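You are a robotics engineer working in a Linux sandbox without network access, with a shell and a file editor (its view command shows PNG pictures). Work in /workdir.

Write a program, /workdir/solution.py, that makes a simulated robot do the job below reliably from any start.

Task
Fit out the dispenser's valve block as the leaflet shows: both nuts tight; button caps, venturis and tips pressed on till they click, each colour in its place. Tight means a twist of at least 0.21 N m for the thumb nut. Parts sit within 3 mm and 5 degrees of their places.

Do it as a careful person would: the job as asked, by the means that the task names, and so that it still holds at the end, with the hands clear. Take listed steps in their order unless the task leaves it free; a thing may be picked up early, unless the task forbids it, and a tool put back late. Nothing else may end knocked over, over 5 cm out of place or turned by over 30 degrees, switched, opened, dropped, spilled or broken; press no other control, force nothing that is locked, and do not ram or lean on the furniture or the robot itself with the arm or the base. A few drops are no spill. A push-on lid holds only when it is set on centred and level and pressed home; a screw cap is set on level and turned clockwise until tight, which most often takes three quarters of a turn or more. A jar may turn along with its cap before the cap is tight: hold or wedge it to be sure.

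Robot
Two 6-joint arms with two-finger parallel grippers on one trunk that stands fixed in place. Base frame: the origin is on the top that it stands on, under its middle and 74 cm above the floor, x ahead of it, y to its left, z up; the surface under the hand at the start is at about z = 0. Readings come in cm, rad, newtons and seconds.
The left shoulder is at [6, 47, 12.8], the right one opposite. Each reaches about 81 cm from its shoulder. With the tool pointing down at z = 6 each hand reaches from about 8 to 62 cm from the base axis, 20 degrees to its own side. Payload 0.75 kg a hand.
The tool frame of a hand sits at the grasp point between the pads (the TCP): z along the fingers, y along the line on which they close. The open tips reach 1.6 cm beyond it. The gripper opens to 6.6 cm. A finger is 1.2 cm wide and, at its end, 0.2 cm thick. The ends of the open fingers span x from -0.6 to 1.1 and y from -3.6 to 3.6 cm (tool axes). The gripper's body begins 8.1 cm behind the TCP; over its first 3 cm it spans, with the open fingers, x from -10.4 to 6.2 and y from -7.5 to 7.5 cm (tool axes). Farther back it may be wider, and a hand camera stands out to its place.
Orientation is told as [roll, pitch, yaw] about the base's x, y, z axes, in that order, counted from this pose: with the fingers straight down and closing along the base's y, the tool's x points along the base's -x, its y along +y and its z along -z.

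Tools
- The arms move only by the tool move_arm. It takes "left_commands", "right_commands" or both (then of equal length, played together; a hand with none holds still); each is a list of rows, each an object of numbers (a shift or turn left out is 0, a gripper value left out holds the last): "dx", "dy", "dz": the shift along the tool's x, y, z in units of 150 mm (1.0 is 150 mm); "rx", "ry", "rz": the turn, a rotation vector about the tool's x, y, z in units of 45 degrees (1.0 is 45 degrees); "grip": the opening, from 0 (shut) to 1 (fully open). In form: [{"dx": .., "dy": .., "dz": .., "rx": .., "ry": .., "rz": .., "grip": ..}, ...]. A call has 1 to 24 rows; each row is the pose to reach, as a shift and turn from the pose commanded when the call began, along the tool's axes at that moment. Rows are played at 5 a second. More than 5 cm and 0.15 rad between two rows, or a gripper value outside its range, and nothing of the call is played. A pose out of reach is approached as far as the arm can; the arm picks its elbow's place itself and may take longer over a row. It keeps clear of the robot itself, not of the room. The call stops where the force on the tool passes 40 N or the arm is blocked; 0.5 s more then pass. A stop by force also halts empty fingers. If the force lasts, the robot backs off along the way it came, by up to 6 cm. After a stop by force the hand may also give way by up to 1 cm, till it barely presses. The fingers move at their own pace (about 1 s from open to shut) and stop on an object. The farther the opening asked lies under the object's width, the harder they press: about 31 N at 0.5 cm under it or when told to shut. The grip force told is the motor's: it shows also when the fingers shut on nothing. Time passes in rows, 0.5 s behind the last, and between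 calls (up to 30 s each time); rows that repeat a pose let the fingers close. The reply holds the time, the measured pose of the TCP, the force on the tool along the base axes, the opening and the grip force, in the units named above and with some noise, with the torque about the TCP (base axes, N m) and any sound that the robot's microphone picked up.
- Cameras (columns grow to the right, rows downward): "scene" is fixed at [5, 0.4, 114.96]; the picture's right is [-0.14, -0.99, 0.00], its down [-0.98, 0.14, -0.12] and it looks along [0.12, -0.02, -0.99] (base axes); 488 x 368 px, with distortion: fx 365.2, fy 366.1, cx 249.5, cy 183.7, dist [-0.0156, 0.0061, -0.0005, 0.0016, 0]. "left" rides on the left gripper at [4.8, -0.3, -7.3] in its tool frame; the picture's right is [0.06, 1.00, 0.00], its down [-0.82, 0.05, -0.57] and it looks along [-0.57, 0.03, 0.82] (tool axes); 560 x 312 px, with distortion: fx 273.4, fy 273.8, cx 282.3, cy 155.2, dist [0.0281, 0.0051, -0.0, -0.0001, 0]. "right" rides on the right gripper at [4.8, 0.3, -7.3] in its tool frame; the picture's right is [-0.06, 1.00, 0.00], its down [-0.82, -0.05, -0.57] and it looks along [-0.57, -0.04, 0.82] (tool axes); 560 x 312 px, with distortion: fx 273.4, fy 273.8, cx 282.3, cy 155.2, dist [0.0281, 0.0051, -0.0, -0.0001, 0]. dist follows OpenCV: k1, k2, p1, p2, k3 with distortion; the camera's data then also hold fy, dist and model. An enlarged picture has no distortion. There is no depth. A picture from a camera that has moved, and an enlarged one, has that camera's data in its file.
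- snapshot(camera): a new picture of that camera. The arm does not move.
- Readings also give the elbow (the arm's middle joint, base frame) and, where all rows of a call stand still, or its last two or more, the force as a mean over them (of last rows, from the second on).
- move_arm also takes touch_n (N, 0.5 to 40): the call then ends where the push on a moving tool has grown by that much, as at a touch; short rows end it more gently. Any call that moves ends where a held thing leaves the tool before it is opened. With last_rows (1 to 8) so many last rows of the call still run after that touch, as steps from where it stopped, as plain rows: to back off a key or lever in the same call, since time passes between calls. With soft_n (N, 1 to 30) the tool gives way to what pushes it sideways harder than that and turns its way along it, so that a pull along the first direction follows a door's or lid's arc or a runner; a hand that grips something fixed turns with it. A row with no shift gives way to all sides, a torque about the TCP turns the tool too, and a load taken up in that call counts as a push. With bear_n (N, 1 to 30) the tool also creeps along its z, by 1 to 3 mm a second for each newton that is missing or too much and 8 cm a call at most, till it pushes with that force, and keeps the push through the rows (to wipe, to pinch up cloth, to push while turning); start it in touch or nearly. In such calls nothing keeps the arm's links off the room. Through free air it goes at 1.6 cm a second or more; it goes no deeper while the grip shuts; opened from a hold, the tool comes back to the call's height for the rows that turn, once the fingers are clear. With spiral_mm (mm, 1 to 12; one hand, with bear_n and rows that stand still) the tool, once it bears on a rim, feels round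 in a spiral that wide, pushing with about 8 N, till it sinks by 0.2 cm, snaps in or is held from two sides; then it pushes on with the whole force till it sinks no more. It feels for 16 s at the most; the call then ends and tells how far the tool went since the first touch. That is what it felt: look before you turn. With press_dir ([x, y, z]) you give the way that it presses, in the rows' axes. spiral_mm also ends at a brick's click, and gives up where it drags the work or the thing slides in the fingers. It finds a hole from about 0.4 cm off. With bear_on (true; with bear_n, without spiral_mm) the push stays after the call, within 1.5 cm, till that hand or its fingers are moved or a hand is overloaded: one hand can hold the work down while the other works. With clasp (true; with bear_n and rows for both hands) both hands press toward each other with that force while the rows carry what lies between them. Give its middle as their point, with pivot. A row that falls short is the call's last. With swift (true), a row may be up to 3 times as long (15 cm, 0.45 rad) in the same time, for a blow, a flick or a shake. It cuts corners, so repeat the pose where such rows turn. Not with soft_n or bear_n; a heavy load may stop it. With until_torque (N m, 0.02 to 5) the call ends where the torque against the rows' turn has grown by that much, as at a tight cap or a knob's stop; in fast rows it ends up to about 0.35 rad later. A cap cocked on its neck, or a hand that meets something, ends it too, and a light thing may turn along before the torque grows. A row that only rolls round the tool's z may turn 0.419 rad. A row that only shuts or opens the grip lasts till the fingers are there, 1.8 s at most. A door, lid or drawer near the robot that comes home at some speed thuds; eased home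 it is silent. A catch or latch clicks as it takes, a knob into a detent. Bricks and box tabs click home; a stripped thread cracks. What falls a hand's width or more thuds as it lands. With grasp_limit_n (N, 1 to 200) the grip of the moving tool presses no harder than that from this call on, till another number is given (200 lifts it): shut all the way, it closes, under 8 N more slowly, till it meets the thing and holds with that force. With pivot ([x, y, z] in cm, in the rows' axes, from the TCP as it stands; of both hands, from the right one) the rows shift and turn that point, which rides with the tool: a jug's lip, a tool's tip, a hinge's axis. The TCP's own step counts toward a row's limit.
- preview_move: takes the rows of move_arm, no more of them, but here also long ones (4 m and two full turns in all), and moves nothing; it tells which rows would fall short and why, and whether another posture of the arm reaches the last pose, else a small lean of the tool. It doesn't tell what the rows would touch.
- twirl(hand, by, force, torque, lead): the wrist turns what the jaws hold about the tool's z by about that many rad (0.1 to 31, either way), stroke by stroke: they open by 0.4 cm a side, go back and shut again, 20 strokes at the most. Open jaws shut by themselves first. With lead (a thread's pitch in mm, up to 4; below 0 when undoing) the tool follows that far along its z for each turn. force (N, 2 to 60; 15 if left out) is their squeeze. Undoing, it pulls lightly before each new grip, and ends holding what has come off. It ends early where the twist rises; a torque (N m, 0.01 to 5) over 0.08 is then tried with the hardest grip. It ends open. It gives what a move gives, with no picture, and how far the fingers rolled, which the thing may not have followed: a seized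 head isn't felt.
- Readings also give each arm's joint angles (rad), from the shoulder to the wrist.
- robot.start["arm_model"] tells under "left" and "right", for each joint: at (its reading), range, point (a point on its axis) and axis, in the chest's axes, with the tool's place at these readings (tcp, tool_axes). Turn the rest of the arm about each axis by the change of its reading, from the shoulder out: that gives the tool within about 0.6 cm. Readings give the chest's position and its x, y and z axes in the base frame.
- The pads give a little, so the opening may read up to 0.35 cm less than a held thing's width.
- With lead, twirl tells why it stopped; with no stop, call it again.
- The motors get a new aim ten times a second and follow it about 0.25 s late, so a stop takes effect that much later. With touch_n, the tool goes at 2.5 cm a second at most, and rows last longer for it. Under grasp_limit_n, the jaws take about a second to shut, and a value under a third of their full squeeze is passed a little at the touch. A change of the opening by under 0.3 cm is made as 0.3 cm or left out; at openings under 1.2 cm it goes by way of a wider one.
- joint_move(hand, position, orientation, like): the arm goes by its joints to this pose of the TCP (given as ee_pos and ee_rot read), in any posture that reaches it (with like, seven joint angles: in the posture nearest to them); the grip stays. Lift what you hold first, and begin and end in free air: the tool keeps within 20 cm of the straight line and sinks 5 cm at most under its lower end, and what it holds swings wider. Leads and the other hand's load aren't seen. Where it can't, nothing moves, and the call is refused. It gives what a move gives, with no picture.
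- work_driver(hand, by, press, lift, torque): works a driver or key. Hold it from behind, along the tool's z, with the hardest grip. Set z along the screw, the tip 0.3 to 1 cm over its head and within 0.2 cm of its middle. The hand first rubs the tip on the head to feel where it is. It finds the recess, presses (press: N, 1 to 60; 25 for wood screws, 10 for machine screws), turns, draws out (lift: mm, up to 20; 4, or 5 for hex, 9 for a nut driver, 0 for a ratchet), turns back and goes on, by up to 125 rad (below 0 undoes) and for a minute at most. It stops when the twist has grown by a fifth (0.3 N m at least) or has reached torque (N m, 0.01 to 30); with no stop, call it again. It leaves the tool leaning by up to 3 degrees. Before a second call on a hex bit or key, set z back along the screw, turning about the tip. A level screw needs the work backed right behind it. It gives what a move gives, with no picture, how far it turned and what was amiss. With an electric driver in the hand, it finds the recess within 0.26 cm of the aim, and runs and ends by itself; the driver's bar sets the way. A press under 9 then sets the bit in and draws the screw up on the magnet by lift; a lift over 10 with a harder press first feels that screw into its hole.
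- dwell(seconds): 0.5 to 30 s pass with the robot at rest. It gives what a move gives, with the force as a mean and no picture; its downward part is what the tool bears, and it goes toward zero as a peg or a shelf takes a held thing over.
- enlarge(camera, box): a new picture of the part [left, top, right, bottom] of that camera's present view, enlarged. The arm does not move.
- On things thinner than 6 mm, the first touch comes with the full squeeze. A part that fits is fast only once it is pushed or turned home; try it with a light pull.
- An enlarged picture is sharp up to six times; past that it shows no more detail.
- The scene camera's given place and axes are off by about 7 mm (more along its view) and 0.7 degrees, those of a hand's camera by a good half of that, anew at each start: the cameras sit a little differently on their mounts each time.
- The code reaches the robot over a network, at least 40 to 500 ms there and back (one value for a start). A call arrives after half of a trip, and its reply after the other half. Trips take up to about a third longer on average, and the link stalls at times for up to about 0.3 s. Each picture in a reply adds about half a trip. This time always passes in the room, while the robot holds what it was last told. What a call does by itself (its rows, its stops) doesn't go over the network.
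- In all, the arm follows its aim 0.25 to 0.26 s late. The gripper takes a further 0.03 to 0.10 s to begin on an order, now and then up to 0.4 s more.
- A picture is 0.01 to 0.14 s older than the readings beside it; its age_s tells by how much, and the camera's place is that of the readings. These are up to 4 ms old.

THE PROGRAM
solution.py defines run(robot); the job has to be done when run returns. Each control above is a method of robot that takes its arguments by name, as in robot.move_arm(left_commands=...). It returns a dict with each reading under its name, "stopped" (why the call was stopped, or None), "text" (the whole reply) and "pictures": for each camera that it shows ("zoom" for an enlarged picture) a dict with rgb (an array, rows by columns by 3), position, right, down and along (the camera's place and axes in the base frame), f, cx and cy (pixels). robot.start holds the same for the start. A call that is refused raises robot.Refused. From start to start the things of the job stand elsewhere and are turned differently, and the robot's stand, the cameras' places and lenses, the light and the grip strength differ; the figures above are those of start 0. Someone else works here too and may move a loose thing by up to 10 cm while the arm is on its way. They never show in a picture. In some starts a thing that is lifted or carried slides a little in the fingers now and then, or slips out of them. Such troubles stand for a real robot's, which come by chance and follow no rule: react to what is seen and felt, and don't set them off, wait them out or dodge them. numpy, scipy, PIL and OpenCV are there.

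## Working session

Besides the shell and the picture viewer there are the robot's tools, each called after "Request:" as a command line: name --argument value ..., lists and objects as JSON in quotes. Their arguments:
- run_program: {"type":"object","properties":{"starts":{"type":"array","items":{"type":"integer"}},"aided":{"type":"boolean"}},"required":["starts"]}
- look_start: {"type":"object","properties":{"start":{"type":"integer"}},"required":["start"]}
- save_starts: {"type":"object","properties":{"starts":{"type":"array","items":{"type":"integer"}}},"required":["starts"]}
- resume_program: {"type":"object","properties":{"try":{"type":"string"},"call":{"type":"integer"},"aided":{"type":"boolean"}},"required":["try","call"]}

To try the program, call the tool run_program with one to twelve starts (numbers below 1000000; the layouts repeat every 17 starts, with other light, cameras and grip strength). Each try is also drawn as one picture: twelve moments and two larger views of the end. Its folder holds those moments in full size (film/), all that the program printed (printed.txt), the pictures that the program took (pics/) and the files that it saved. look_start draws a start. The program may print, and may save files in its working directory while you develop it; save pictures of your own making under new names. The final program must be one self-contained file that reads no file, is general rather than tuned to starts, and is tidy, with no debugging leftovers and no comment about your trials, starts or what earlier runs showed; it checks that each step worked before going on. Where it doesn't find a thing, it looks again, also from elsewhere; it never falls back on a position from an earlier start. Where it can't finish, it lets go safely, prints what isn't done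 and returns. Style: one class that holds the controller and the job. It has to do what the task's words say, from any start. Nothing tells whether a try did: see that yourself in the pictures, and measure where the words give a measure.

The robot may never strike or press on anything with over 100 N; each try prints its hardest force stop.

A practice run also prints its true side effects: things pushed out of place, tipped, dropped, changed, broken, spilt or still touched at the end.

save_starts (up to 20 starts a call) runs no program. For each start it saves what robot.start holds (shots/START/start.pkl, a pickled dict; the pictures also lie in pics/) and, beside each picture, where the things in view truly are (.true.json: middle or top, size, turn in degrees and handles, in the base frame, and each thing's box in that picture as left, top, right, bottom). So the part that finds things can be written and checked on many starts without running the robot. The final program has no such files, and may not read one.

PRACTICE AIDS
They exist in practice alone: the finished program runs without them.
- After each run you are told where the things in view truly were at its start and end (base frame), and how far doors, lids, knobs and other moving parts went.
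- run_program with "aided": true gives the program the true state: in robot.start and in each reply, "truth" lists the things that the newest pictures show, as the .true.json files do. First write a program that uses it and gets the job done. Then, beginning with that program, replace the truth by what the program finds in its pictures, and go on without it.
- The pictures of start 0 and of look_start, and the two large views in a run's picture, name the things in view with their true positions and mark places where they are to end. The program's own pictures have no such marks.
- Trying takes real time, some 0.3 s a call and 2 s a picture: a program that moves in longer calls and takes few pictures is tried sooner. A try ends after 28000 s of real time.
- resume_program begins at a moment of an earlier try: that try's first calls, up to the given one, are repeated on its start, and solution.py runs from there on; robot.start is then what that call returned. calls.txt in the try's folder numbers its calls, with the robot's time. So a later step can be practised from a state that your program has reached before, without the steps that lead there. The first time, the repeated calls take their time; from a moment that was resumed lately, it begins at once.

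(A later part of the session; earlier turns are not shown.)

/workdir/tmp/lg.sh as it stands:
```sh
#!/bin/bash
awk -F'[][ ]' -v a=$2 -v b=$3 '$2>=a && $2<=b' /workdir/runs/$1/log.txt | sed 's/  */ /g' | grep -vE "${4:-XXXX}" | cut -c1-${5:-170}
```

Request:
run_program --starts '[68,69,71,73,74,46,48,75,76,77,78,79]' --aided true

```text
start 68: the program ran to its end; ended at 1884 s after 1162 calls; force stops 0; side effects: none; picture: runs/040_start68/film.png
truly, at the start (base frame, cm): inlet strainer middle [12.5, 28.2, 1.4], turned -7.0 degrees; inlet strainer middle [45.1, 23.9, 1.4], turned -120.0 degrees; inlet strainer middle [18.3, 11.8, 1.4], turned -115.0 degrees; inlet strainer middle [23.0, 33.2, 1.4], turned 42.0 degrees; retaining plate middle [45.8, -5.1, 1.8], turned -91.0 degrees; venturi middle [38.1, 40.4, 1.2], turned 161.0 degrees; metering tip middle [25.1, -54.0, 0.8], turned -155.0 degrees; button cap middle [29.2, -43.4, 2.7], turned 95.0 degrees; venturi middle [35.3, 13.9, 1.2], turned 70.0 degrees; metering tip middle [39.7, -25.1, 0.8], turned -40.0 degrees; button cap middle [33.6, -27.2, 1.3], turned 36.0 degrees; venturi middle [52.6, 19.2, 1.2], turned -79.0 degrees; metering tip middle [23.8, -27.8, 0.8], turned -49.0 degrees; button cap middle [29.2, -52.3, 0.9], turned 156.0 degrees; venturi middle [60.8, 25.3, 1.2], turned 63.0 degrees; metering tip middle [26.3, -46.9, 0.8], turned -122.0 degrees
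truly, at the end (base frame, cm): inlet strainer middle [33.5, 3.4, 5.5], turned -77.0 degrees; retaining plate middle [32.2, -6.4, 7.3], turned -90.0 degrees; venturi middle [27.2, 3.4, 6.9], turned 30.0 degrees; metering tip middle [23.9, 3.4, 5.6], turned 0.0 degrees; button cap middle [30.8, 3.4, 8.8], turned 94.0 degrees; venturi middle [27.2, -16.4, 6.9], turned 25.0 degrees; metering tip middle [23.9, -3.2, 5.6], turned -31.0 degrees; button cap middle [30.8, -3.2, 8.8], turned -58.0 degrees; venturi middle [27.2, -9.8, 6.9], turned -133.0 degrees; metering tip middle [23.9, -9.8, 5.7], turned -118.0 degrees; button cap middle [30.8, -9.8, 8.8], turned -157.0 degrees; venturi middle [27.2, -3.2, 6.9], turned -18.0 degrees; metering tip middle [23.9, -16.4, 5.6], turned -49.0 degrees; button cap middle [30.8, -16.4, 8.8], turned -151.0 degrees; thumb nut middle [32.1, 8.1, 8.4], turned -59.0 degrees; thumb nut middle [32.1, -21.1, 8.4], turned 96.0 degrees
The valve block is fitted out.

start 69: the program ran to its end; ended at 1489 s after 932 calls; force stops 0; side effects: none; picture: runs/040_start69/film.png
truly, at the start (base frame, cm): inlet strainer middle [35.1, 23.9, 1.4], turned -174.0 degrees; inlet strainer middle [49.8, 41.0, 1.4], turned -21.0 degrees; inlet strainer middle [22.8, 34.9, 1.4], turned 24.0 degrees; inlet strainer middle [45.1, 45.8, 1.4], turned 54.0 degrees; retaining plate middle [43.3, 3.9, 1.8], turned -85.0 degrees; venturi middle [24.7, 27.6, 1.2], turned -47.0 degrees; metering tip middle [22.2, -33.9, 0.8], turned -151.0 degrees; button cap middle [47.4, -38.3, 0.9], turned -60.0 degrees; venturi middle [21.2, 48.5, 1.2], turned 100.0 degrees; metering tip middle [52.3, -25.2, 0.8], turned 11.0 degrees; button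 cap middle [43.6, -26.9, 2.7], turned -105.0 degrees; venturi middle [49.5, 50.8, 1.2], turned 84.0 degrees; metering tip middle [35.4, -46.5, 0.8], turned -96.0 degrees; button cap middle [28.1, -41.5, 0.9], turned -107.0 degrees; venturi middle [48.4, 28.9, 1.2], turned -41.0 degrees; metering tip middle [32.2, -45.3, 0.7], turned 13.0 degrees
truly, at the end (base frame, cm): inlet strainer middle [33.5, 6.8, 5.5], turned -114.0 degrees; inlet strainer middle [33.5, -6.3, 5.5], turned 113.0 degrees; retaining plate middle [32.1, 3.6, 7.3], turned -90.0 degrees; venturi middle [27.2, 13.4, 6.9], turned 49.0 degrees; metering tip middle [23.9, 13.4, 5.6], turned -29.0 degrees; button cap middle [30.8, 13.4, 8.8], turned -45.0 degrees; venturi middle [27.2, -6.4, 6.9], turned 53.0 degrees; metering tip middle [23.9, 6.8, 5.6], turned -98.0 degrees; button cap middle [30.8, 6.8, 8.8], turned -150.0 degrees; venturi middle [27.2, 6.8, 6.9], turned 16.0 degrees; metering tip middle [23.9, 0.2, 5.6], turned -15.0 degrees; button cap middle [30.8, 0.2, 8.8], turned 164.0 degrees; venturi middle [27.2, 0.2, 6.9], turned 120.0 degrees; metering tip middle [23.9, -6.4, 5.6], turned 12.0 degrees; button cap middle [30.8, -6.4, 8.8], turned -36.0 degrees; thumb nut middle [32.1, -11.1, 8.4], turned 140.0 degrees
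The valve block is fitted out.

start 71: the program ran to its end; ended at 1672 s after 921 calls; force stops 0; side effects: none; picture: runs/040_start71/film.png
truly, at the start (base frame, cm): inlet strainer middle [28.3, 46.0, 1.4], turned -28.0 degrees; inlet strainer middle [45.2, 32.4, 1.4], turned -33.0 degrees; inlet strainer middle [33.6, 13.2, 1.4], turned -168.0 degrees; inlet strainer middle [23.4, 17.7, 1.4], turned 47.0 degrees; retaining plate middle [44.5, -6.5, 1.8], turned -90.0 degrees; venturi middle [45.5, 45.2, 1.2], turned -110.0 degrees; metering tip middle [48.1, -41.0, 0.8], turned -159.0 degrees; button cap middle [26.4, -44.2, 0.9], turned -78.0 degrees; venturi middle [55.1, 22.4, 1.2], turned 40.0 degrees; metering tip middle [37.7, -7.6, 0.7], turned -140.0 degrees; button cap middle [40.8, -54.6, 0.9], turned -90.0 degrees; venturi middle [16.1, 28.1, 1.2], turned 120.0 degrees; metering tip middle [35.9, -53.0, 0.8], turned -79.0 degrees; button cap middle [29.5, -54.0, 0.9], turned -39.0 degrees; venturi middle [15.1, 36.2, 1.2], turned -156.0 degrees; metering tip middle [24.5, -27.9, 0.7], turned -71.0 degrees
truly, at the end (base frame, cm): inlet strainer middle [33.5, -9.8, 5.5], turned -61.0 degrees; inlet strainer middle [33.5, -16.4, 5.5], turned 148.0 degrees; retaining plate middle [32.2, -6.5, 7.3], turned -90.0 degrees; venturi middle [27.2, -16.4, 6.9], turned 121.0 degrees; metering tip middle [23.9, 3.4, 5.6], turned -31.0 degrees; button cap middle [30.8, 3.4, 8.8], turned -92.0 degrees; venturi middle [27.2, -3.2, 6.9], turned 101.0 degrees; metering tip middle [23.9, -3.2, 5.7], turned 115.0 degrees; button cap middle [30.8, -3.2, 8.8], turned -43.0 degrees; venturi middle [27.2, 3.4, 6.9], turned 45.0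 degrees; metering tip middle [23.9, -9.8, 5.6], turned -9.0 degrees; button cap middle [30.8, -9.8, 8.8], turned 68.0 degrees; venturi middle [27.2, -9.8, 6.9], turned -117.0 degrees; metering tip middle [23.9, -16.4, 5.7], turned -161.0 degrees; button cap middle [30.8, -16.4, 8.8], turned -164.0 degrees; thumb nut middle [32.1, -21.1, 8.4], turned 5.0 degrees
The valve block is fitted out.

start 73: the program ran to its end; ended at 1759 s after 985 calls; force stops 0; side effects: none; picture: runs/040_start73/film.png
truly, at the start (base frame, cm): inlet strainer middle [45.8, 50.3, 1.4], turned 110.0 degrees; inlet strainer middle [50.3, 17.5, 1.4], turned 7.0 degrees; inlet strainer middle [19.9, 28.8, 1.4], turned -25.0 degrees; inlet strainer middle [55.7, 29.7, 1.4], turned -95.0 degrees; retaining plate middle [44.5, 3.5, 1.8], turned -90.0 degrees; venturi middle [23.7, 49.6, 1.2], turned 135.0 degrees; metering tip middle [39.8, -44.7, 0.7], turned -70.0 degrees; button cap middle [49.3, -23.7, 0.9], turned 100.0 degrees; venturi middle [45.8, 26.8, 1.2], turned -176.0 degrees; metering tip middle [25.6, -35.8, 0.8], turned -121.0 degrees; button cap middle [25.4, -20.5, 0.9], turned -142.0 degrees; venturi middle [41.2, 22.5, 1.2], turned 76.0 degrees; metering tip middle [45.9, -35.9, 0.8], turned 169.0 degrees; button cap middle [39.8, -14.1, 0.9], turned -148.0 degrees; venturi middle [51.3, 36.0, 1.2], turned 73.0 degrees; metering tip middle [46.4, -39.6, 0.7], turned -1.0 degrees
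truly, at the end (base frame, cm): inlet strainer middle [33.5, 6.8, 5.5], turned -7.0 degrees; inlet strainer middle [33.5, -6.4, 5.5], turned -18.0 degrees; retaining plate middle [32.2, 3.6, 7.3], turned -90.0 degrees; venturi middle [27.2, 6.8, 6.9], turned 15.0 degrees; metering tip middle [23.9, 13.4, 5.6], turned -101.0 degrees; button cap middle [30.8, 13.4, 8.8], turned 115.0 degrees; venturi middle [27.2, 0.2, 6.9], turned 49.0 degrees; metering tip middle [23.9, 6.8, 5.7], turned -75.0 degrees; button cap middle [30.8, 6.8, 8.8], turned -173.0 degrees; venturi middle [27.2, -6.4, 6.9], turned -150.0 degrees; metering tip middle [23.9, 0.2, 5.6], turned -6.0 degrees; button cap middle [30.8, 0.2, 8.8], turned 153.0 degrees; venturi middle [27.2, 13.4, 6.9], turned 0.0 degrees; metering tip middle [23.9, -6.4, 5.6], turned -18.0 degrees; button cap middle [30.8, -6.4, 8.8], turned -89.0 degrees; thumb nut middle [32.1, -11.1, 8.4], turned 170.0 degrees
The valve block is fitted out.

start 74: the program ran to its end; ended at 1514 s after 936 calls; force stops 0; side effects: none; picture: runs/040_start74/film.png
truly, at the start (base frame, cm): inlet strainer middle [16.4, 38.4, 1.4], turned -18.0 degrees; inlet strainer middle [41.9, 28.5, 1.4], turned 167.0 degrees; inlet strainer middle [34.7, 12.3, 1.4], turned -51.0 degrees; inlet strainer middle [35.4, 18.4, 1.4], turned 154.0 degrees; retaining plate middle [42.1, -1.9, 1.8], turned -95.0 degrees; venturi middle [29.5, 19.6, 1.2], turned -9.0 degrees; button cap middle [28.5, -48.2, 0.9], turned 44.0 degrees; venturi middle [40.3, 22.9, 1.2], turned 163.0 degrees; metering tip middle [32.3, 7.5, 0.8], turned -164.0 degrees; button cap middle [42.7, -42.7, 0.9], turned 25.0 degrees; venturi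 middle [9.2, 28.6, 1.2], turned -171.0 degrees; button cap middle [19.5, -26.9, 0.9], turned 16.0 degrees; venturi middle [48.8, 25.1, 1.2], turned 55.0 degrees; metering tip middle [32.7, -17.1, 0.8], turned -47.0 degrees; button cap middle [31.5, -26.7, 2.7], turned 62.0 degrees; thumb nut middle [21.7, -36.7, 0.8], turned -80.0 degrees
truly, at the end (base frame, cm): inlet strainer middle [28.5, 8.4, 5.5], turned -162.0 degrees; inlet strainer middle [28.5, -11.4, 5.5], turned 23.0 degrees; inlet strainer middle [28.5, 1.8, 5.5], turned -161.0 degrees; retaining plate middle [27.1, -1.6, 7.3], turned -90.0 degrees; venturi middle [22.2, 1.8, 6.9], turned 167.0 degrees; metering tip middle [18.9, 8.4, 5.6], turned 73.0 degrees; button cap middle [25.8, 8.4, 8.8], turned 28.0 degrees; venturi middle [22.2, -4.8, 6.9], turned -46.0 degrees; metering tip middle [18.9, 1.8, 5.6], turned -1.0 degrees; button cap middle [25.8, 1.8, 8.8], turned -20.0 degrees; venturi middle [22.2, 8.4, 6.9], turned 90.0 degrees; metering tip middle [18.9, -4.8, 5.6], turned 17.0 degrees; button cap middle [25.8, -4.8, 8.8], turned 47.0 degrees; venturi middle [22.2, -11.4, 6.9], turned -61.0 degrees; metering tip middle [18.9, -11.4, 5.6], turned -36.0 degrees; button cap middle [25.8, -11.4, 8.8], turned 61.0 degrees
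The valve block is fitted out.

start 46: the program ran to its end; ended at 1754 s after 1004 calls; force stops 0; side effects: none; picture: runs/040_start46/film.png
truly, at the start (base frame, cm): inlet strainer middle [14.6, 20.2, 1.4], turned 18.0 degrees; inlet strainer middle [12.9, 12.3, 1.4], turned -65.0 degrees; inlet strainer middle [45.1, 40.0, 1.4], turned -128.0 degrees; inlet strainer middle [56.9, 30.3, 1.4], turned 39.0 degrees; retaining plate middle [44.5, -6.5, 1.8], turned -90.0 degrees; venturi middle [30.2, 43.3, 1.2], turned -178.0 degrees; metering tip middle [33.1, -26.3, 0.8], turned 14.0 degrees; button cap middle [49.2, -48.4, 0.9], turned -114.0 degrees; venturi middle [56.1, 20.0, 1.2], turned -18.0 degrees; metering tip middle [52.2, -34.7, 0.8], turned -150.0 degrees; button cap middle [35.7, -36.5, 2.7], turned -70.0 degrees; venturi middle [23.5, 34.1, 1.2], turned 163.0 degrees; metering tip middle [48.4, -35.9, 0.7], turned -34.0 degrees; button cap middle [41.1, -42.4, 2.7], turned 65.0 degrees; venturi middle [17.6, 30.5, 1.2], turned -93.0 degrees; metering tip middle [21.4, -46.0, 0.7], turned -71.0 degrees
truly, at the end (base frame, cm): inlet strainer middle [33.5, 3.4, 5.5], turned -83.0 degrees; inlet strainer middle [33.5, -3.2, 5.5], turned 102.0 degrees; retaining plate middle [32.0, -6.6, 7.3], turned -90.0 degrees; venturi middle [27.2, -16.4, 6.9], turned 61.0 degrees; metering tip middle [23.9, 3.4, 5.7], turned 92.0 degrees; button cap middle [30.8, 3.4, 8.8], turned -84.0 degrees; venturi middle [27.2, -9.8, 6.9], turned -79.0 degrees; metering tip middle [23.9, -3.2, 5.6], turned 20.0 degrees; button cap middle [30.8, -3.2, 8.8], turned -70.0 degrees; venturi middle [27.2, 3.4, 6.9], turned 31.0 degrees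; metering tip middle [23.9, -9.8, 5.6], turned -20.0 degrees; button cap middle [30.8, -9.8, 8.8], turned 21.0 degrees; venturi middle [27.2, -3.2, 6.9], turned -17.0 degrees; metering tip middle [23.9, -16.4, 5.6], turned -26.0 degrees; button cap middle [30.8, -16.4, 8.8], turned -93.0 degrees; thumb nut middle [32.1, 8.1, 8.4], turned -41.0 degrees
The valve block is fitted out.

start 48: the program ran to its end; ended at 2005 s after 973 calls; force stops 0; side effects: none; picture: runs/040_start48/film.png
truly, at the start (base frame, cm): inlet strainer middle [33.9, 41.4, 1.4], turned 115.0 degrees; inlet strainer middle [55.2, 22.7, 1.4], turned 156.0 degrees; inlet strainer middle [40.5, 13.3, 1.4], turned -131.0 degrees; inlet strainer middle [47.7, 36.7, 1.4], turned -41.0 degrees; retaining plate middle [42.7, -8.8, 1.8], turned -90.0 degrees; venturi middle [18.4, 19.5, 1.2], turned 26.0 degrees; metering tip middle [51.6, -32.1, 0.7], turned -30.0 degrees; button cap middle [34.1, -40.7, 2.7], turned 4.0 degrees; venturi middle [52.5, 28.5, 1.2], turned -56.0 degrees; metering tip middle [22.6, -27.5, 0.7], turned -103.0 degrees; button cap middle [39.4, -52.2, 0.9], turned -149.0 degrees; venturi middle [16.4, 37.5, 1.2], turned 111.0 degrees; metering tip middle [35.7, -51.7, 0.8], turned 25.0 degrees; venturi middle [47.7, 21.1, 1.2], turned -101.0 degrees; metering tip middle [23.2, -39.4, 0.7], turned -68.0 degrees; button cap middle [27.4, -32.3, 0.9], turned 41.0 degrees
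truly, at the end (base frame, cm): inlet strainer middle [33.5, -9.8, 5.5], turned 55.0 degrees; inlet strainer middle [33.5, -3.2, 5.5], turned 52.0 degrees; inlet strainer middle [33.5, -16.4, 5.5], turned 177.0 degrees; inlet strainer middle [33.5, 3.4, 5.5], turned 4.0 degrees; retaining plate middle [32.1, -6.5, 7.3], turned -90.0 degrees; venturi middle [27.2, -3.2, 6.9], turned 34.0 degrees; metering tip middle [23.9, 3.4, 5.6], turned 27.0 degrees; button cap middle [30.8, 3.4, 8.8], turned 35.0 degrees; venturi middle [27.2, -9.8, 6.9], turned 170.0 degrees; metering tip middle [23.9, -3.2, 5.6], turned 76.0 degrees; button cap middle [30.8, -3.2, 8.8], turned 166.0 degrees; venturi middle [27.2, -16.4, 6.9], turned 33.0 degrees; metering tip middle [23.9, -9.8, 5.6], turned -39.0 degrees; button cap middle [30.8, -9.8, 8.8], turned 172.0 degrees; venturi middle [27.2, 3.4, 6.9], turned 0.0 degrees; metering tip middle [23.9, -16.4, 5.6], turned -50.0 degrees
The valve block is fitted out.

start 75: the program ran to its end; ended at 1734 s after 1113 calls; force stops 0; side effects: none; picture: runs/040_start75/film.png
truly, at the start (base frame, cm): inlet strainer middle [20.7, 51.2, 1.4], turned 28.0 degrees; inlet strainer middle [55.0, 33.2, 1.4], turned -21.0 degrees; inlet strainer middle [12.7, 34.0, 1.4], turned 76.0 degrees; inlet strainer middle [27.8, 27.5, 1.4], turned 142.0 degrees; retaining plate middle [46.5, 1.7, 1.8], turned -82.0 degrees; venturi middle [22.1, 21.3, 1.2], turned -3.0 degrees; metering tip middle [36.6, -9.5, 0.7], turned 179.0 degrees; button cap middle [46.1, -19.7, 0.9], turned -76.0 degrees; metering tip middle [23.3, -28.0, 0.7], turned -147.0 degrees; button cap middle [32.4, -45.5, 1.3], turned 171.0 degrees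; venturi middle [12.6, 21.3, 1.2], turned 105.0 degrees; metering tip middle [52.2, -27.3, 0.8], turned 12.0 degrees; button cap middle [39.8, -33.5, 2.7], turned -112.0 degrees; venturi middle [52.2, 44.4, 1.2], turned -3.0 degrees; metering tip middle [50.6, -22.9, 0.7], turned -7.0 degrees; thumb nut middle [25.6, -19.0, 0.8], turned 113.0 degrees
truly, at the end (base frame, cm): inlet strainer middle [33.5, 6.8, 5.5], turned 25.0 degrees; inlet strainer middle [33.5, -6.4, 5.5], turned 142.0 degrees; retaining plate middle [32.2, 3.5, 7.3], turned -90.0 degrees; venturi middle [27.2, -6.4, 6.9], turned 15.0 degrees; metering tip middle [23.9, 13.4, 5.6], turned 34.0 degrees; button cap middle [30.8, 13.4, 8.8], turned -91.0 degrees; venturi middle [27.2, 0.2, 6.9], turned 49.0 degrees; metering tip middle [23.9, 6.8, 5.6], turned -95.0 degrees; button cap middle [30.8, 6.8, 8.8], turned -167.0 degrees; venturi middle [27.2, 6.8, 6.9], turned 93.0 degrees; metering tip middle [23.9, 0.2, 5.6], turned -1.0 degrees; button cap middle [30.8, 0.2, 8.8], turned -157.0 degrees; venturi middle [27.2, 13.4, 6.9], turned -47.0 degrees; metering tip middle [23.9, -6.4, 5.6], turned -4.0 degrees; button cap middle [30.8, -6.4, 8.8], turned 171.0 degrees; thumb nut middle [32.1, 18.1, 8.4], turned 35.0 degrees
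The valve block is fitted out.

start 76: the program ran to its end; ended at 1807 s after 1003 calls; force stops 0; side effects: none; picture: runs/040_start76/film.png
truly, at the start (base frame, cm): inlet strainer middle [46.5, 33.0, 1.4], turned -30.0 degrees; inlet strainer middle [7.6, 11.0, 1.4], turned -123.0 degrees; inlet strainer middle [30.5, 10.4, 1.4], turned -151.0 degrees; retaining plate middle [32.2, -11.2, 1.8], turned -85.0 degrees; venturi middle [15.6, 31.6, 1.2], turned 101.0 degrees; button cap middle [30.8, -44.2, 2.7], turned -23.0 degrees; venturi middle [44.0, 43.3, 1.2], turned -154.0 degrees; metering tip middle [36.6, -35.9, 0.8], turned -107.0 degrees; button cap middle [40.2, -25.3, 0.9], turned 3.0 degrees; venturi middle [39.0, 16.6, 1.2], turned -99.0 degrees; metering tip middle [12.0, -23.9, 0.8], turned 65.0 degrees; venturi middle [1.6, 25.6, 1.2], turned 34.0 degrees; metering tip middle [38.4, -40.2, 0.8], turned -13.0 degrees; button cap middle [13.3, -36.3, 0.9], turned 157.0 degrees; thumb nut middle [37.6, -48.1, 0.8], turned -174.0 degrees; thumb nut middle [20.0, -52.1, 0.8], turned -60.0 degrees
truly, at the end (base frame, cm): inlet strainer middle [23.5, 3.4, 5.5], turned 31.0 degrees; inlet strainer middle [23.5, -9.8, 5.5], turned -75.0 degrees; retaining plate middle [22.1, -6.4, 7.3], turned -90.0 degrees; venturi middle [17.2, 3.4, 6.9], turned -7.0 degrees; metering tip middle [13.9, 3.4, 5.6], turned -19.0 degrees; button cap middle [20.8, 3.4, 8.8], turned 23.0 degrees; venturi middle [17.2, -16.4, 6.9], turned 105.0 degrees; metering tip middle [13.9, -3.2, 5.6], turned -64.0 degrees; button cap middle [20.8, -3.2, 8.8], turned -148.0 degrees; venturi middle [17.2, -3.2, 6.9], turned 34.0 degrees; metering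 tip middle [13.9, -9.8, 5.6], turned -80.0 degrees; button cap middle [20.8, -9.8, 8.8], turned -132.0 degrees; venturi middle [17.2, -9.8, 6.9], turned 141.0 degrees; metering tip middle [13.9, -16.4, 5.6], turned -106.0 degrees; button cap middle [20.8, -16.4, 8.8], turned 112.0 degrees; thumb nut middle [22.1, -21.1, 8.4], turned -130.0 degrees
The valve block is fitted out.

start 77: the program ran to its end; ended at 1717 s after 1032 calls; force stops 0; side effects: none; picture: runs/040_start77/film.png
truly, at the start (base frame, cm): inlet strainer middle [37.7, 8.1, 1.4], turned 124.0 degrees; inlet strainer middle [41.2, 12.8, 1.4], turned 120.0 degrees; inlet strainer middle [36.4, 37.8, 1.4], turned 165.0 degrees; inlet strainer middle [48.4, 12.8, 1.4], turned -5.0 degrees; retaining plate middle [45.2, -7.2, 1.8], turned -89.0 degrees; venturi middle [22.6, 39.5, 1.2], turned -149.0 degrees; metering tip middle [26.1, -40.8, 0.7], turned -82.0 degrees; button cap middle [21.9, -28.5, 0.9], turned -135.0 degrees; venturi middle [22.4, 15.6, 1.2], turned -39.0 degrees; metering tip middle [48.1, -35.5, 0.7], turned -56.0 degrees; button cap middle [47.9, -49.5, 0.9], turned -157.0 degrees; venturi middle [19.2, 31.9, 1.2], turned 3.0 degrees; metering tip middle [21.8, -37.0, 0.7], turned -60.0 degrees; button cap middle [31.4, -44.7, 2.7], turned 111.0 degrees; venturi middle [25.3, 25.9, 1.2], turned 174.0 degrees; metering tip middle [37.6, -11.4, 0.8], turned 88.0 degrees
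truly, at the end (base frame, cm): retaining plate middle [32.2, -6.5, 7.3], turned -90.0 degrees; venturi middle [27.2, -3.2, 6.9], turned 31.0 degrees; metering tip middle [23.9, 3.4, 5.6], turned 26.0 degrees; button cap middle [30.8, 3.4, 8.8], turned -166.0 degrees; venturi middle [27.2, 3.4, 6.9], turned 12.0 degrees; metering tip middle [23.9, -3.2, 5.6], turned -6.0 degrees; button cap middle [30.8, -3.2, 8.8], turned 158.0 degrees; venturi middle [27.2, -16.4, 6.9], turned 114.0 degrees; metering tip middle [23.9, -9.8, 5.6], turned -35.0 degrees; button cap middle [30.8, -9.8, 8.8], turned 156.0 degrees; venturi middle [27.2, -9.8, 6.9], turned 74.0 degrees; metering tip middle [23.9, -16.4, 5.6], turned -51.0 degrees; button cap middle [30.8, -16.4, 8.8], turned 90.0 degrees; thumb nut middle [32.1, 8.1, 8.4], turned -85.0 degrees; thumb nut middle [32.1, -21.1, 8.4], turned -175.0 degrees; tip board middle [37.1, -38.2, 0.9], turned -91.0 degrees
The valve block is fitted out.

start 78: the program ran to its end; ended at 2000 s after 970 calls; force stops 0; side effects: none; picture: runs/040_start78/film.png
truly, at the start (base frame, cm): inlet strainer middle [57.6, 24.2, 1.4], turned -158.0 degrees; inlet strainer middle [24.5, 27.1, 1.4], turned -113.0 degrees; inlet strainer middle [63.6, 16.6, 1.4], turned -41.0 degrees; inlet strainer middle [15.2, 12.8, 1.4], turned 160.0 degrees; retaining plate middle [44.3, -6.3, 1.8], turned -85.0 degrees; venturi middle [27.3, 44.1, 1.2], turned -17.0 degrees; metering tip middle [35.0, -24.1, 0.8], turned -86.0 degrees; button cap middle [49.5, -39.0, 0.9], turned 14.0 degrees; venturi middle [18.9, 35.5, 1.2], turned 140.0 degrees; metering tip middle [48.8, -26.9, 0.7], turned -34.0 degrees; button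 cap middle [50.3, -47.1, 0.9], turned -125.0 degrees; venturi middle [51.4, 18.5, 1.2], turned 120.0 degrees; metering tip middle [49.9, -30.6, 0.8], turned -21.0 degrees; button cap middle [22.5, -25.3, 0.9], turned -63.0 degrees; venturi middle [57.1, 30.3, 1.2], turned 106.0 degrees; metering tip middle [26.5, -28.2, 0.7], turned -143.0 degrees
truly, at the end (base frame, cm): inlet strainer middle [33.5, 3.4, 5.5], turned -143.0 degrees; inlet strainer middle [33.5, -9.8, 5.5], turned -86.0 degrees; retaining plate middle [32.1, -6.5, 7.3], turned -90.0 degrees; venturi middle [27.2, -16.4, 6.9], turned 27.0 degrees; metering tip middle [23.9, 3.4, 5.6], turned 138.0 degrees; button cap middle [30.8, 3.4, 8.8], turned 45.0 degrees; venturi middle [27.2, -9.8, 6.9], turned 123.0 degrees; metering tip middle [23.9, -3.2, 5.6], turned -68.0 degrees; button cap middle [30.8, -3.2, 8.8], turned -153.0 degrees; venturi middle [27.2, -3.2, 6.9], turned 101.0 degrees; metering tip middle [23.9, -9.8, 5.6], turned -63.0 degrees; button cap middle [30.8, -9.8, 8.8], turned -152.0 degrees; venturi middle [27.2, 3.4, 6.9], turned 107.0 degrees; metering tip middle [23.9, -16.4, 5.6], turned -131.0 degrees; button cap middle [30.8, -16.4, 8.8], turned -40.0 degrees; thumb nut middle [32.1, -21.1, 8.4], turned -8.0 degrees
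The valve block is fitted out.

start 79: the program ran to its end; ended at 1765 s after 978 calls; force stops 0; side effects: none; picture: runs/040_start79/film.png
truly, at the start (base frame, cm): inlet strainer middle [49.2, 15.5, 1.4], turned 60.0 degrees; inlet strainer middle [50.7, 30.5, 1.4], turned 54.0 degrees; inlet strainer middle [51.0, 10.1, 1.4], turned 93.0 degrees; inlet strainer middle [37.4, 12.3, 1.4], turned -37.0 degrees; retaining plate middle [43.2, -9.4, 1.8], turned -89.0 degrees; venturi middle [18.4, 17.4, 1.2], turned 171.0 degrees; metering tip middle [36.6, -18.3, 0.7], turned 174.0 degrees; venturi middle [20.9, 25.1, 1.2], turned 4.0 degrees; metering tip middle [25.5, -41.7, 0.7], turned 174.0 degrees; button cap middle [41.6, -50.8, 1.3], turned 177.0 degrees; venturi middle [28.9, 14.2, 1.2], turned 163.0 degrees; metering tip middle [26.4, -38.1, 0.8], turned -78.0 degrees; button cap middle [50.3, -7.3, 0.9], turned -98.0 degrees; venturi middle [44.1, 10.7, 1.2], turned 2.0 degrees; metering tip middle [46.9, -44.3, 0.7], turned 15.0 degrees; button cap middle [50.6, -14.8, 0.9], turned 25.0 degrees
truly, at the end (base frame, cm): inlet strainer middle [33.5, -3.2, 5.5], turned 119.0 degrees; inlet strainer middle [33.5, -16.4, 5.5], turned -177.0 degrees; inlet strainer middle [33.5, -9.8, 5.5], turned 22.0 degrees; retaining plate middle [32.1, -6.5, 7.3], turned -90.0 degrees; venturi middle [27.2, -3.2, 6.9], turned 101.0 degrees; metering tip middle [23.9, 3.4, 5.6], turned 178.0 degrees; button cap middle [30.8, 3.4, 8.8], turned -3.0 degrees; venturi middle [27.2, 3.4, 6.9], turned 11.0 degrees; metering tip middle [23.9, -3.2, 5.6], turned -124.0 degrees; button cap middle [30.8, -3.2, 8.8], turned 63.0 degrees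; venturi middle [27.2, -9.8, 6.9], turned -16.0 degrees; metering tip middle [23.9, -9.8, 5.6], turned -34.0 degrees; button cap middle [30.8, -9.8, 8.8], turned 171.0 degrees; venturi middle [27.2, -16.4, 6.9], turned 29.0 degrees; metering tip middle [23.9, -16.4, 5.6], turned 155.0 degrees; button cap middle [30.8, -16.4, 8.8], turned -36.0 degrees
The valve block is fitted out.
```

```bash
cd /workdir; sort -k2 -n tmp/memlog.txt | tail -2; python dev/brief.py '040_*' | cut -c1-150 | grep -v "identify False\|surveyed\|SURVEY" | head -90
```

```text
11:06:31 2670 1313 304:python3.13 285:python3.13 267:python3.13 263:python3.13 
11:06:21 2695 1289 293:python3.13 282:python3.13 269:python3.13 260:python3.13 
== 040_start46
940  revise - ['strainer/pale[ 38.7 -24.2 1.3]^:0.72'] + []
1004  END real 766 [ done 19 {'take': 35, 'put': 16, 'exam': 19, 'stir': 6}
== 040_start48
648 venturi/black TEXT move_arm None left hand out of reach, approached as far as the arm can: row 9 (row 9: the arm would meet the robot's body; shor
648 venturi/black NOTE travel failed left [16.71 37.56 4.4 ] [16.8 37.4 8.95]
648 venturi/black take loose [] [0. 0. 0.] w 2.95 0.1 [0.6, -0.6, 0.8]
730 venturi/black in hand [0.61, 0.62, 0.39, 0.51, 0.38, 0.45, 0.37, 0.46, 0.45, 0.54] [-0. -0. -0.] [ 0.07 -0.07 -0.04] w 2.16
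973  END real 828 [ done 19 {'take': 33, 'put': 13, 'exam': 19, 'stir': 4}
== 040_start68
224 strainer/pale TEXT move_arm None left hand out of reach, approached as far as the arm can: row 3 (row 3: the arm is stretched; short by 1.1 cm and
573  revise - ['venturi/black[53.5 18.8 1.1]L35:0.85'] + []
573 venturi/black LOOK FOR venturi/black[53.5 18.8 1.1]L35:0.85 [53.54 18.8 1.14] 4
573 venturi/black LOOK end True
690  PLAN venturi/black[36.2 13.7 1.1]L-21:0.79 NONE 1.4s
694 venturi/black TEXT move_arm None left hand out of reach, approached as far as the arm can: row 15 (row 15: joint 5 at its end (1 is at the shoulde
694 venturi/black NOTE travel failed left [37.6 13.17 3.92] [37.43 12.52 12.65]
694 venturi/black take loose [] [0. 0. 0.] w 2.96 0.0 [-3.3, 2.6, -0.7]
697 venturi/black TEXT move_arm None left hand out of reach, approached as far as the arm can: row 20 (row 20: joint 5 at its end (1 is at the shoulde
697 venturi/black NOTE travel failed left [37.16 13.34 4.39] [37.76 11.92 12.03]
697 venturi/black take loose [] [0. 0. 0.] w 2.96 0.1 [-0.4, 0.7, -0.5]
700 venturi/black TEXT move_arm None left hand out of reach, approached as far as the arm can: row 11 (row 11: joint 5 at its end (1 is at the shoulde
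700 venturi/black NOTE travel failed left [37.6 13.17 3.92] [37.41 12.06 12.79]
700 venturi/black take loose [] [0. 0. 0.] w 2.96 0.2 [0.1, 0.4, 1.3]
703 venturi/black TEXT move_arm None left hand out of reach, approached as far as the arm can: row 18 (row 18: joint 5 at its end (1 is at the shoulde
703 venturi/black NOTE travel failed left [37.16 13.34 4.39] [37.5 12.04 11.91]
703 venturi/black take loose [] [0. 0. 0.] w 2.96 0.0 [1.0, -0.3, 2.6]
862 venturi/black TEXT move_arm stopped in row 7 (right hand): the held thing left the tool; the commanded pose is now the measured one heard: thud / 
862 venturi/black NOTE travel failed right [28.49 -9.95 9.61] [25.57 -9.12 14.34]
862 venturi/black LOOK FOR venturi/black[15.9 -8.1 2.8]^:0.80 [25.57 -9.12 14.34] 4
875 venturi/black LOOK end True
1162  END real 863 [ done 19 {'take': 42, 'put': 18, 'exam': 22, 'stir': 2}
== 040_start69
932  END real 707 [ done 19 {'take': 30, 'put': 11, 'exam': 19, 'stir': 3}
== 040_start71
316  PLAN nut/black[ 32.4 -29.5 0.8]^:0.76 NONE 0.5s
321  revise - ['nut/black[ 32.4 -29.5 0.8]^:0.76'] + []
921  END real 760 [ done 19 {'take': 31, 'put': 12, 'exam': 19, 'stir': 6}
== 040_start73
264  revise - ['nut/black[ 50.6 -12.9 0.8]^:0.81'] + ['nut/black[49.4 -7.7 0.8]^:0.83']
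264 nut/black LOOK FOR nut/black[ 50.6 -12.9 0.8]^:0.81 [ 50.57 -12.88 0.75] 2
264 nut/black LOOK end True
663 venturi/black LOOK FOR venturi/black[41.3 22.8 1.1]L-104:0.77 [40.95 23.03 1.14] 4
663 venturi/black LOOK end True
985  END real 765 [ done 19 {'take': 32, 'put': 13, 'exam': 20, 'stir': 4}
== 040_start74
236 nut/black LOOK FOR nut/black[ 21.5 -36.5 0.7]^:0.76 [ 21.9 -36.99 0.75] 2
236 nut/black LOOK end True
498  revise - ['venturi/black[41. 23. 1.1]L-97:0.77'] + ['venturi/black[40.9 22.9 1.1]L-105:0.65']
841  revise - ['tip/purple[32.6 7.3 0.8]L81:0.85'] + ['tip/purple[32.6 7.3 0.8]L45:0.82']
841 tip/purple LOOK FOR tip/purple[32.6 7.3 0.8]L81:0.85 [32.94 7.41 0.75] 1
841 tip/purple LOOK end True
936  END real 707 [ done 19 {'take': 34, 'put': 15, 'exam': 19}
== 040_start75
731 venturi/black take loose [0.96] [ 0.07 -0.04 0. ] w 6.6 0.0 [2.2, -1.2, -1.0]
735  revise - ['venturi/black[45.6 38.4 1.1]L-101:0.75'] + ['venturi/black[46.1 38.3 1.1]L-120:0.72']
735 venturi/black LOOK FOR venturi/black[45.6 38.4 1.1]L-101:0.75 [45.61 38.37 1.14] 4
735 venturi/black LOOK end True
751 venturi/black take loose [0.87] [ 0.06 -0.04 0. ] w 6.6 0.2 [-1.3, -0.1, -0.2]
758 venturi/black LOOK FOR venturi/black[45.7 37.8 1.1]L-129:0.75 [45.71 37.84 1.14] 4
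758 venturi/black LOOK end True
984 tip/purple in hand [0.68, 0.67, 0.66, 0.55, 0.5, 0.53, 0.41, 0.49, 0.62, 0.6] [0.01 0.01 0.01] [-0.19 0.15 0.07] w 1.36
1113  END real 797 [ done 19 {'take': 37, 'put': 16, 'exam': 22, 'stir': 4}
== 040_start76
349  revise - ['nut/black[ 20.9 -51.7 0.7]^:0.79'] + []
350 nut/black TEXT move_arm None right hand out of reach, approached as far as the arm can: row 12 (row 12: the arm would meet the robot's body; short
350 nut/black NOTE travel failed right [ 21.02 -52.24 4.37] [ 21.16 -52.1 5.23]
350 nut/black take loose [] [0. 0. 0.] w 3.41 0.1 [0.5, -0.1, 1.3]
512 cap/yellow TEXT move_arm None right hand out of reach, approached as far as the arm can: row 9 (row 9: the arm would meet the robot's body; short 
512 cap/yellow NOTE travel failed right [ 14.69 -35.74 4.21] [ 14.72 -35.64 4.75]
512 cap/yellow take loose [] [0. 0. 0.] w 3.85 0.1 [0.3, 0.4, 1.0]
1003  END real 793 [ done 19 {'take': 34, 'put': 13, 'exam': 19}
== 040_start77
250  revise - ['nut/black[37.8 -4.7 0.8]^:0.64'] + []
401  revise - ['nut/black[38.4 -4.9 0.8]^:0.65'] + ['strainer/pale[45.6 3.2 1.2]L165:0.62']
517 cap/red LOOK FOR cap/red[ 31.7 -44.3 2.7]^:0.90 [ 31.91 -44.15 2.68] 1
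517 cap/red LOOK end True
1032  END real 789 [ done 19 {'take': 33, 'put': 14, 'exam': 19, 'stir': 3}
== 040_start78
334  revise - ['nut/black[ 44.2 -39. 0.8]^:0.53'] + ['nut/black[ 43.4 -38.9 0.8]v:0.76']
334 nut/black LOOK FOR nut/black[ 44.4 -39. 2.6]^:0.75 [ 44.49 -39.22 2.55] 1
334 nut/black LOOK end True
704  revise - ['venturi/black[18.8 35.8 1.1]L-135:0.76'] + ['venturi/black[18.7 35.9 1.1]L-120:0.67']
704 venturi/black LOOK FOR venturi/black[18.8 35.8 1.1]L-135:0.76 [18.75 35.78 1.13] 4
704 venturi/black LOOK end True
970  END real 809 [ done 19 {'take': 33, 'put': 14, 'exam': 19, 'stir': 3}
== 040_start79
196 strainer/pale NOTE travel failed left [50.04 9.77 6.28] [53.21 7.14 8.16]
198 strainer/pale NOTE travel failed left [49.76 10.78 6.14] [50.61 9.74 14.5 ]
202 strainer/pale TEXT move_arm stopped in row 24 (left hand): the arm was blocked; the commanded pose is now the measured one stopped in row 24 (left
```

```bash
cd /workdir && bash tmp/lg.sh 040_start79 186 262 "in hand|block 0|push|nudge" 260; python dev/tools.py 040_start79 186 240
```

```text
[187 362] STIR 0.20-> [-0.03 0.02 0.15] [-2.1, 6.0, -1.1]
[190 367] enter True 0.19
[193 372] let go [-0.6, 1.6, -0.2] [33.3 -9.84 4.15] [ 0.21 -0.25 57. ]
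[195 372] on seat 0.96 149 0.14
[195 372] EXAMINE strainer/pale[51. 9.9 1.4]^:0.84
[196 378] NOTE travel failed left [50.04 9.77 6.28] [53.21 7.14 8.16]
[196 378] EXAMINE strainer/pale[51. 9.9 1.4]^:0.84
[198 388] NOTE travel failed left [49.76 10.78 6.14] [50.61 9.74 14.5 ]
[198 388] EXAMINE strainer/pale[51. 9.9 1.4]^:0.84
[201 392] revise - [] + []
[201 392] identify True strainer/pale[50.8 9.9 1.4]^:0.84 [-0.19 -0. 0. ] [0.98, 0.4]
[201 392] identify True venturi/black[43.9 10.6 1.1]L-179:0.83 [-0.09 0.08 0. ] [0.93, 0.7]
[201 392] PLAN strainer/pale[50.8 9.9 1.4]^:0.84 right 2.1 37 open 3.6 way 0 turn 0 put 37 [ 33.16 -16.51 4.03] [0. 0. 1.] 3 0.1s
[202 400] TEXT move_arm stopped in row 24 (left hand): the arm was blocked; the commanded pose is now the measured one stopped in row 24 (left hand): the arm was blocked; the commanded pose is now the measured one
[202 400] NOTE travel failed left [27. 46. 22.] [55.61 39.02 28.4 ]
[209 413] take held [1.0] [ 0.21 -0.14 0. ] w 2.13 31.8 [-4.5, -5.4, -0.3]
[221 432] enter True 0.1
[224 436] let go [-0.1, -0.2, 0.6] [ 33.18 -16.53 4.14] [-0.32 -0.13 57. ]
[226 436] on seat 0.98 150 0.14
[226 436] STEP END strainer True
[226 436] STEP plate
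[226 436] checkpoint plate real 243
[226 436] EXAMINE plate/slate[42.9 -9.6 1.8]^:1.00
[231 447] revise - [] + []
[231 447] identify True plate/slate[43. -9.6 1.8]^:1.00 [0.03 0.01 0. ] [0.86, 0.8]
[231 447] identify True cap/red[50. -7.6 0.9]^:0.85 [-0.02 0.06 0. ] [0.96, 0.7, 0.6]
[231 447] PLAN plate/slate[43. -9.6 1.8]^:1.00 right 0.1 0 open 6.6 way 0 turn 0 put 0 [31.89 -6.59 6.83] [0. 0. 1.] 0 0.1s
[236 459] take held [0.9] [-0. 0.05 0. ] w 5.32 32.7 [0.6, 0.4, -2.6]
[248 478] enter True 0.04
[251 482] let go [0.0, 1.2, 3.4] [31.9 -6.57 6.89] [-0.04 -0.15 57. ]
[252 482] on seat 0.9 134 0.1
[252 482] STEP END plate True
[252 482] STEP nut
[252 482] checkpoint nut real 261
[252 482] EXAMINE nut/black[ 46.2 -31.9 0.7]^:0.80
[255 488] revise - [] + []
[255 488] identify True nut/black[ 46.3 -31.8 0.7]^:0.80 [0.1 0.12 0. ] [0.91, 0.6]
[255 488] PLAN nut/black[ 46.3 -31.8 0.7]^:0.80 right 0.1 0 open 4.0 way 0 turn 0 put 0 [ 31.72 -21.21 7.63] [0. 0. 1.] 1 0.1s
[262 501] take held [0.89] [-0.11 -0.05 0. ] w 2.51 32.1 [-1.2, 0.1, -1.3]
```

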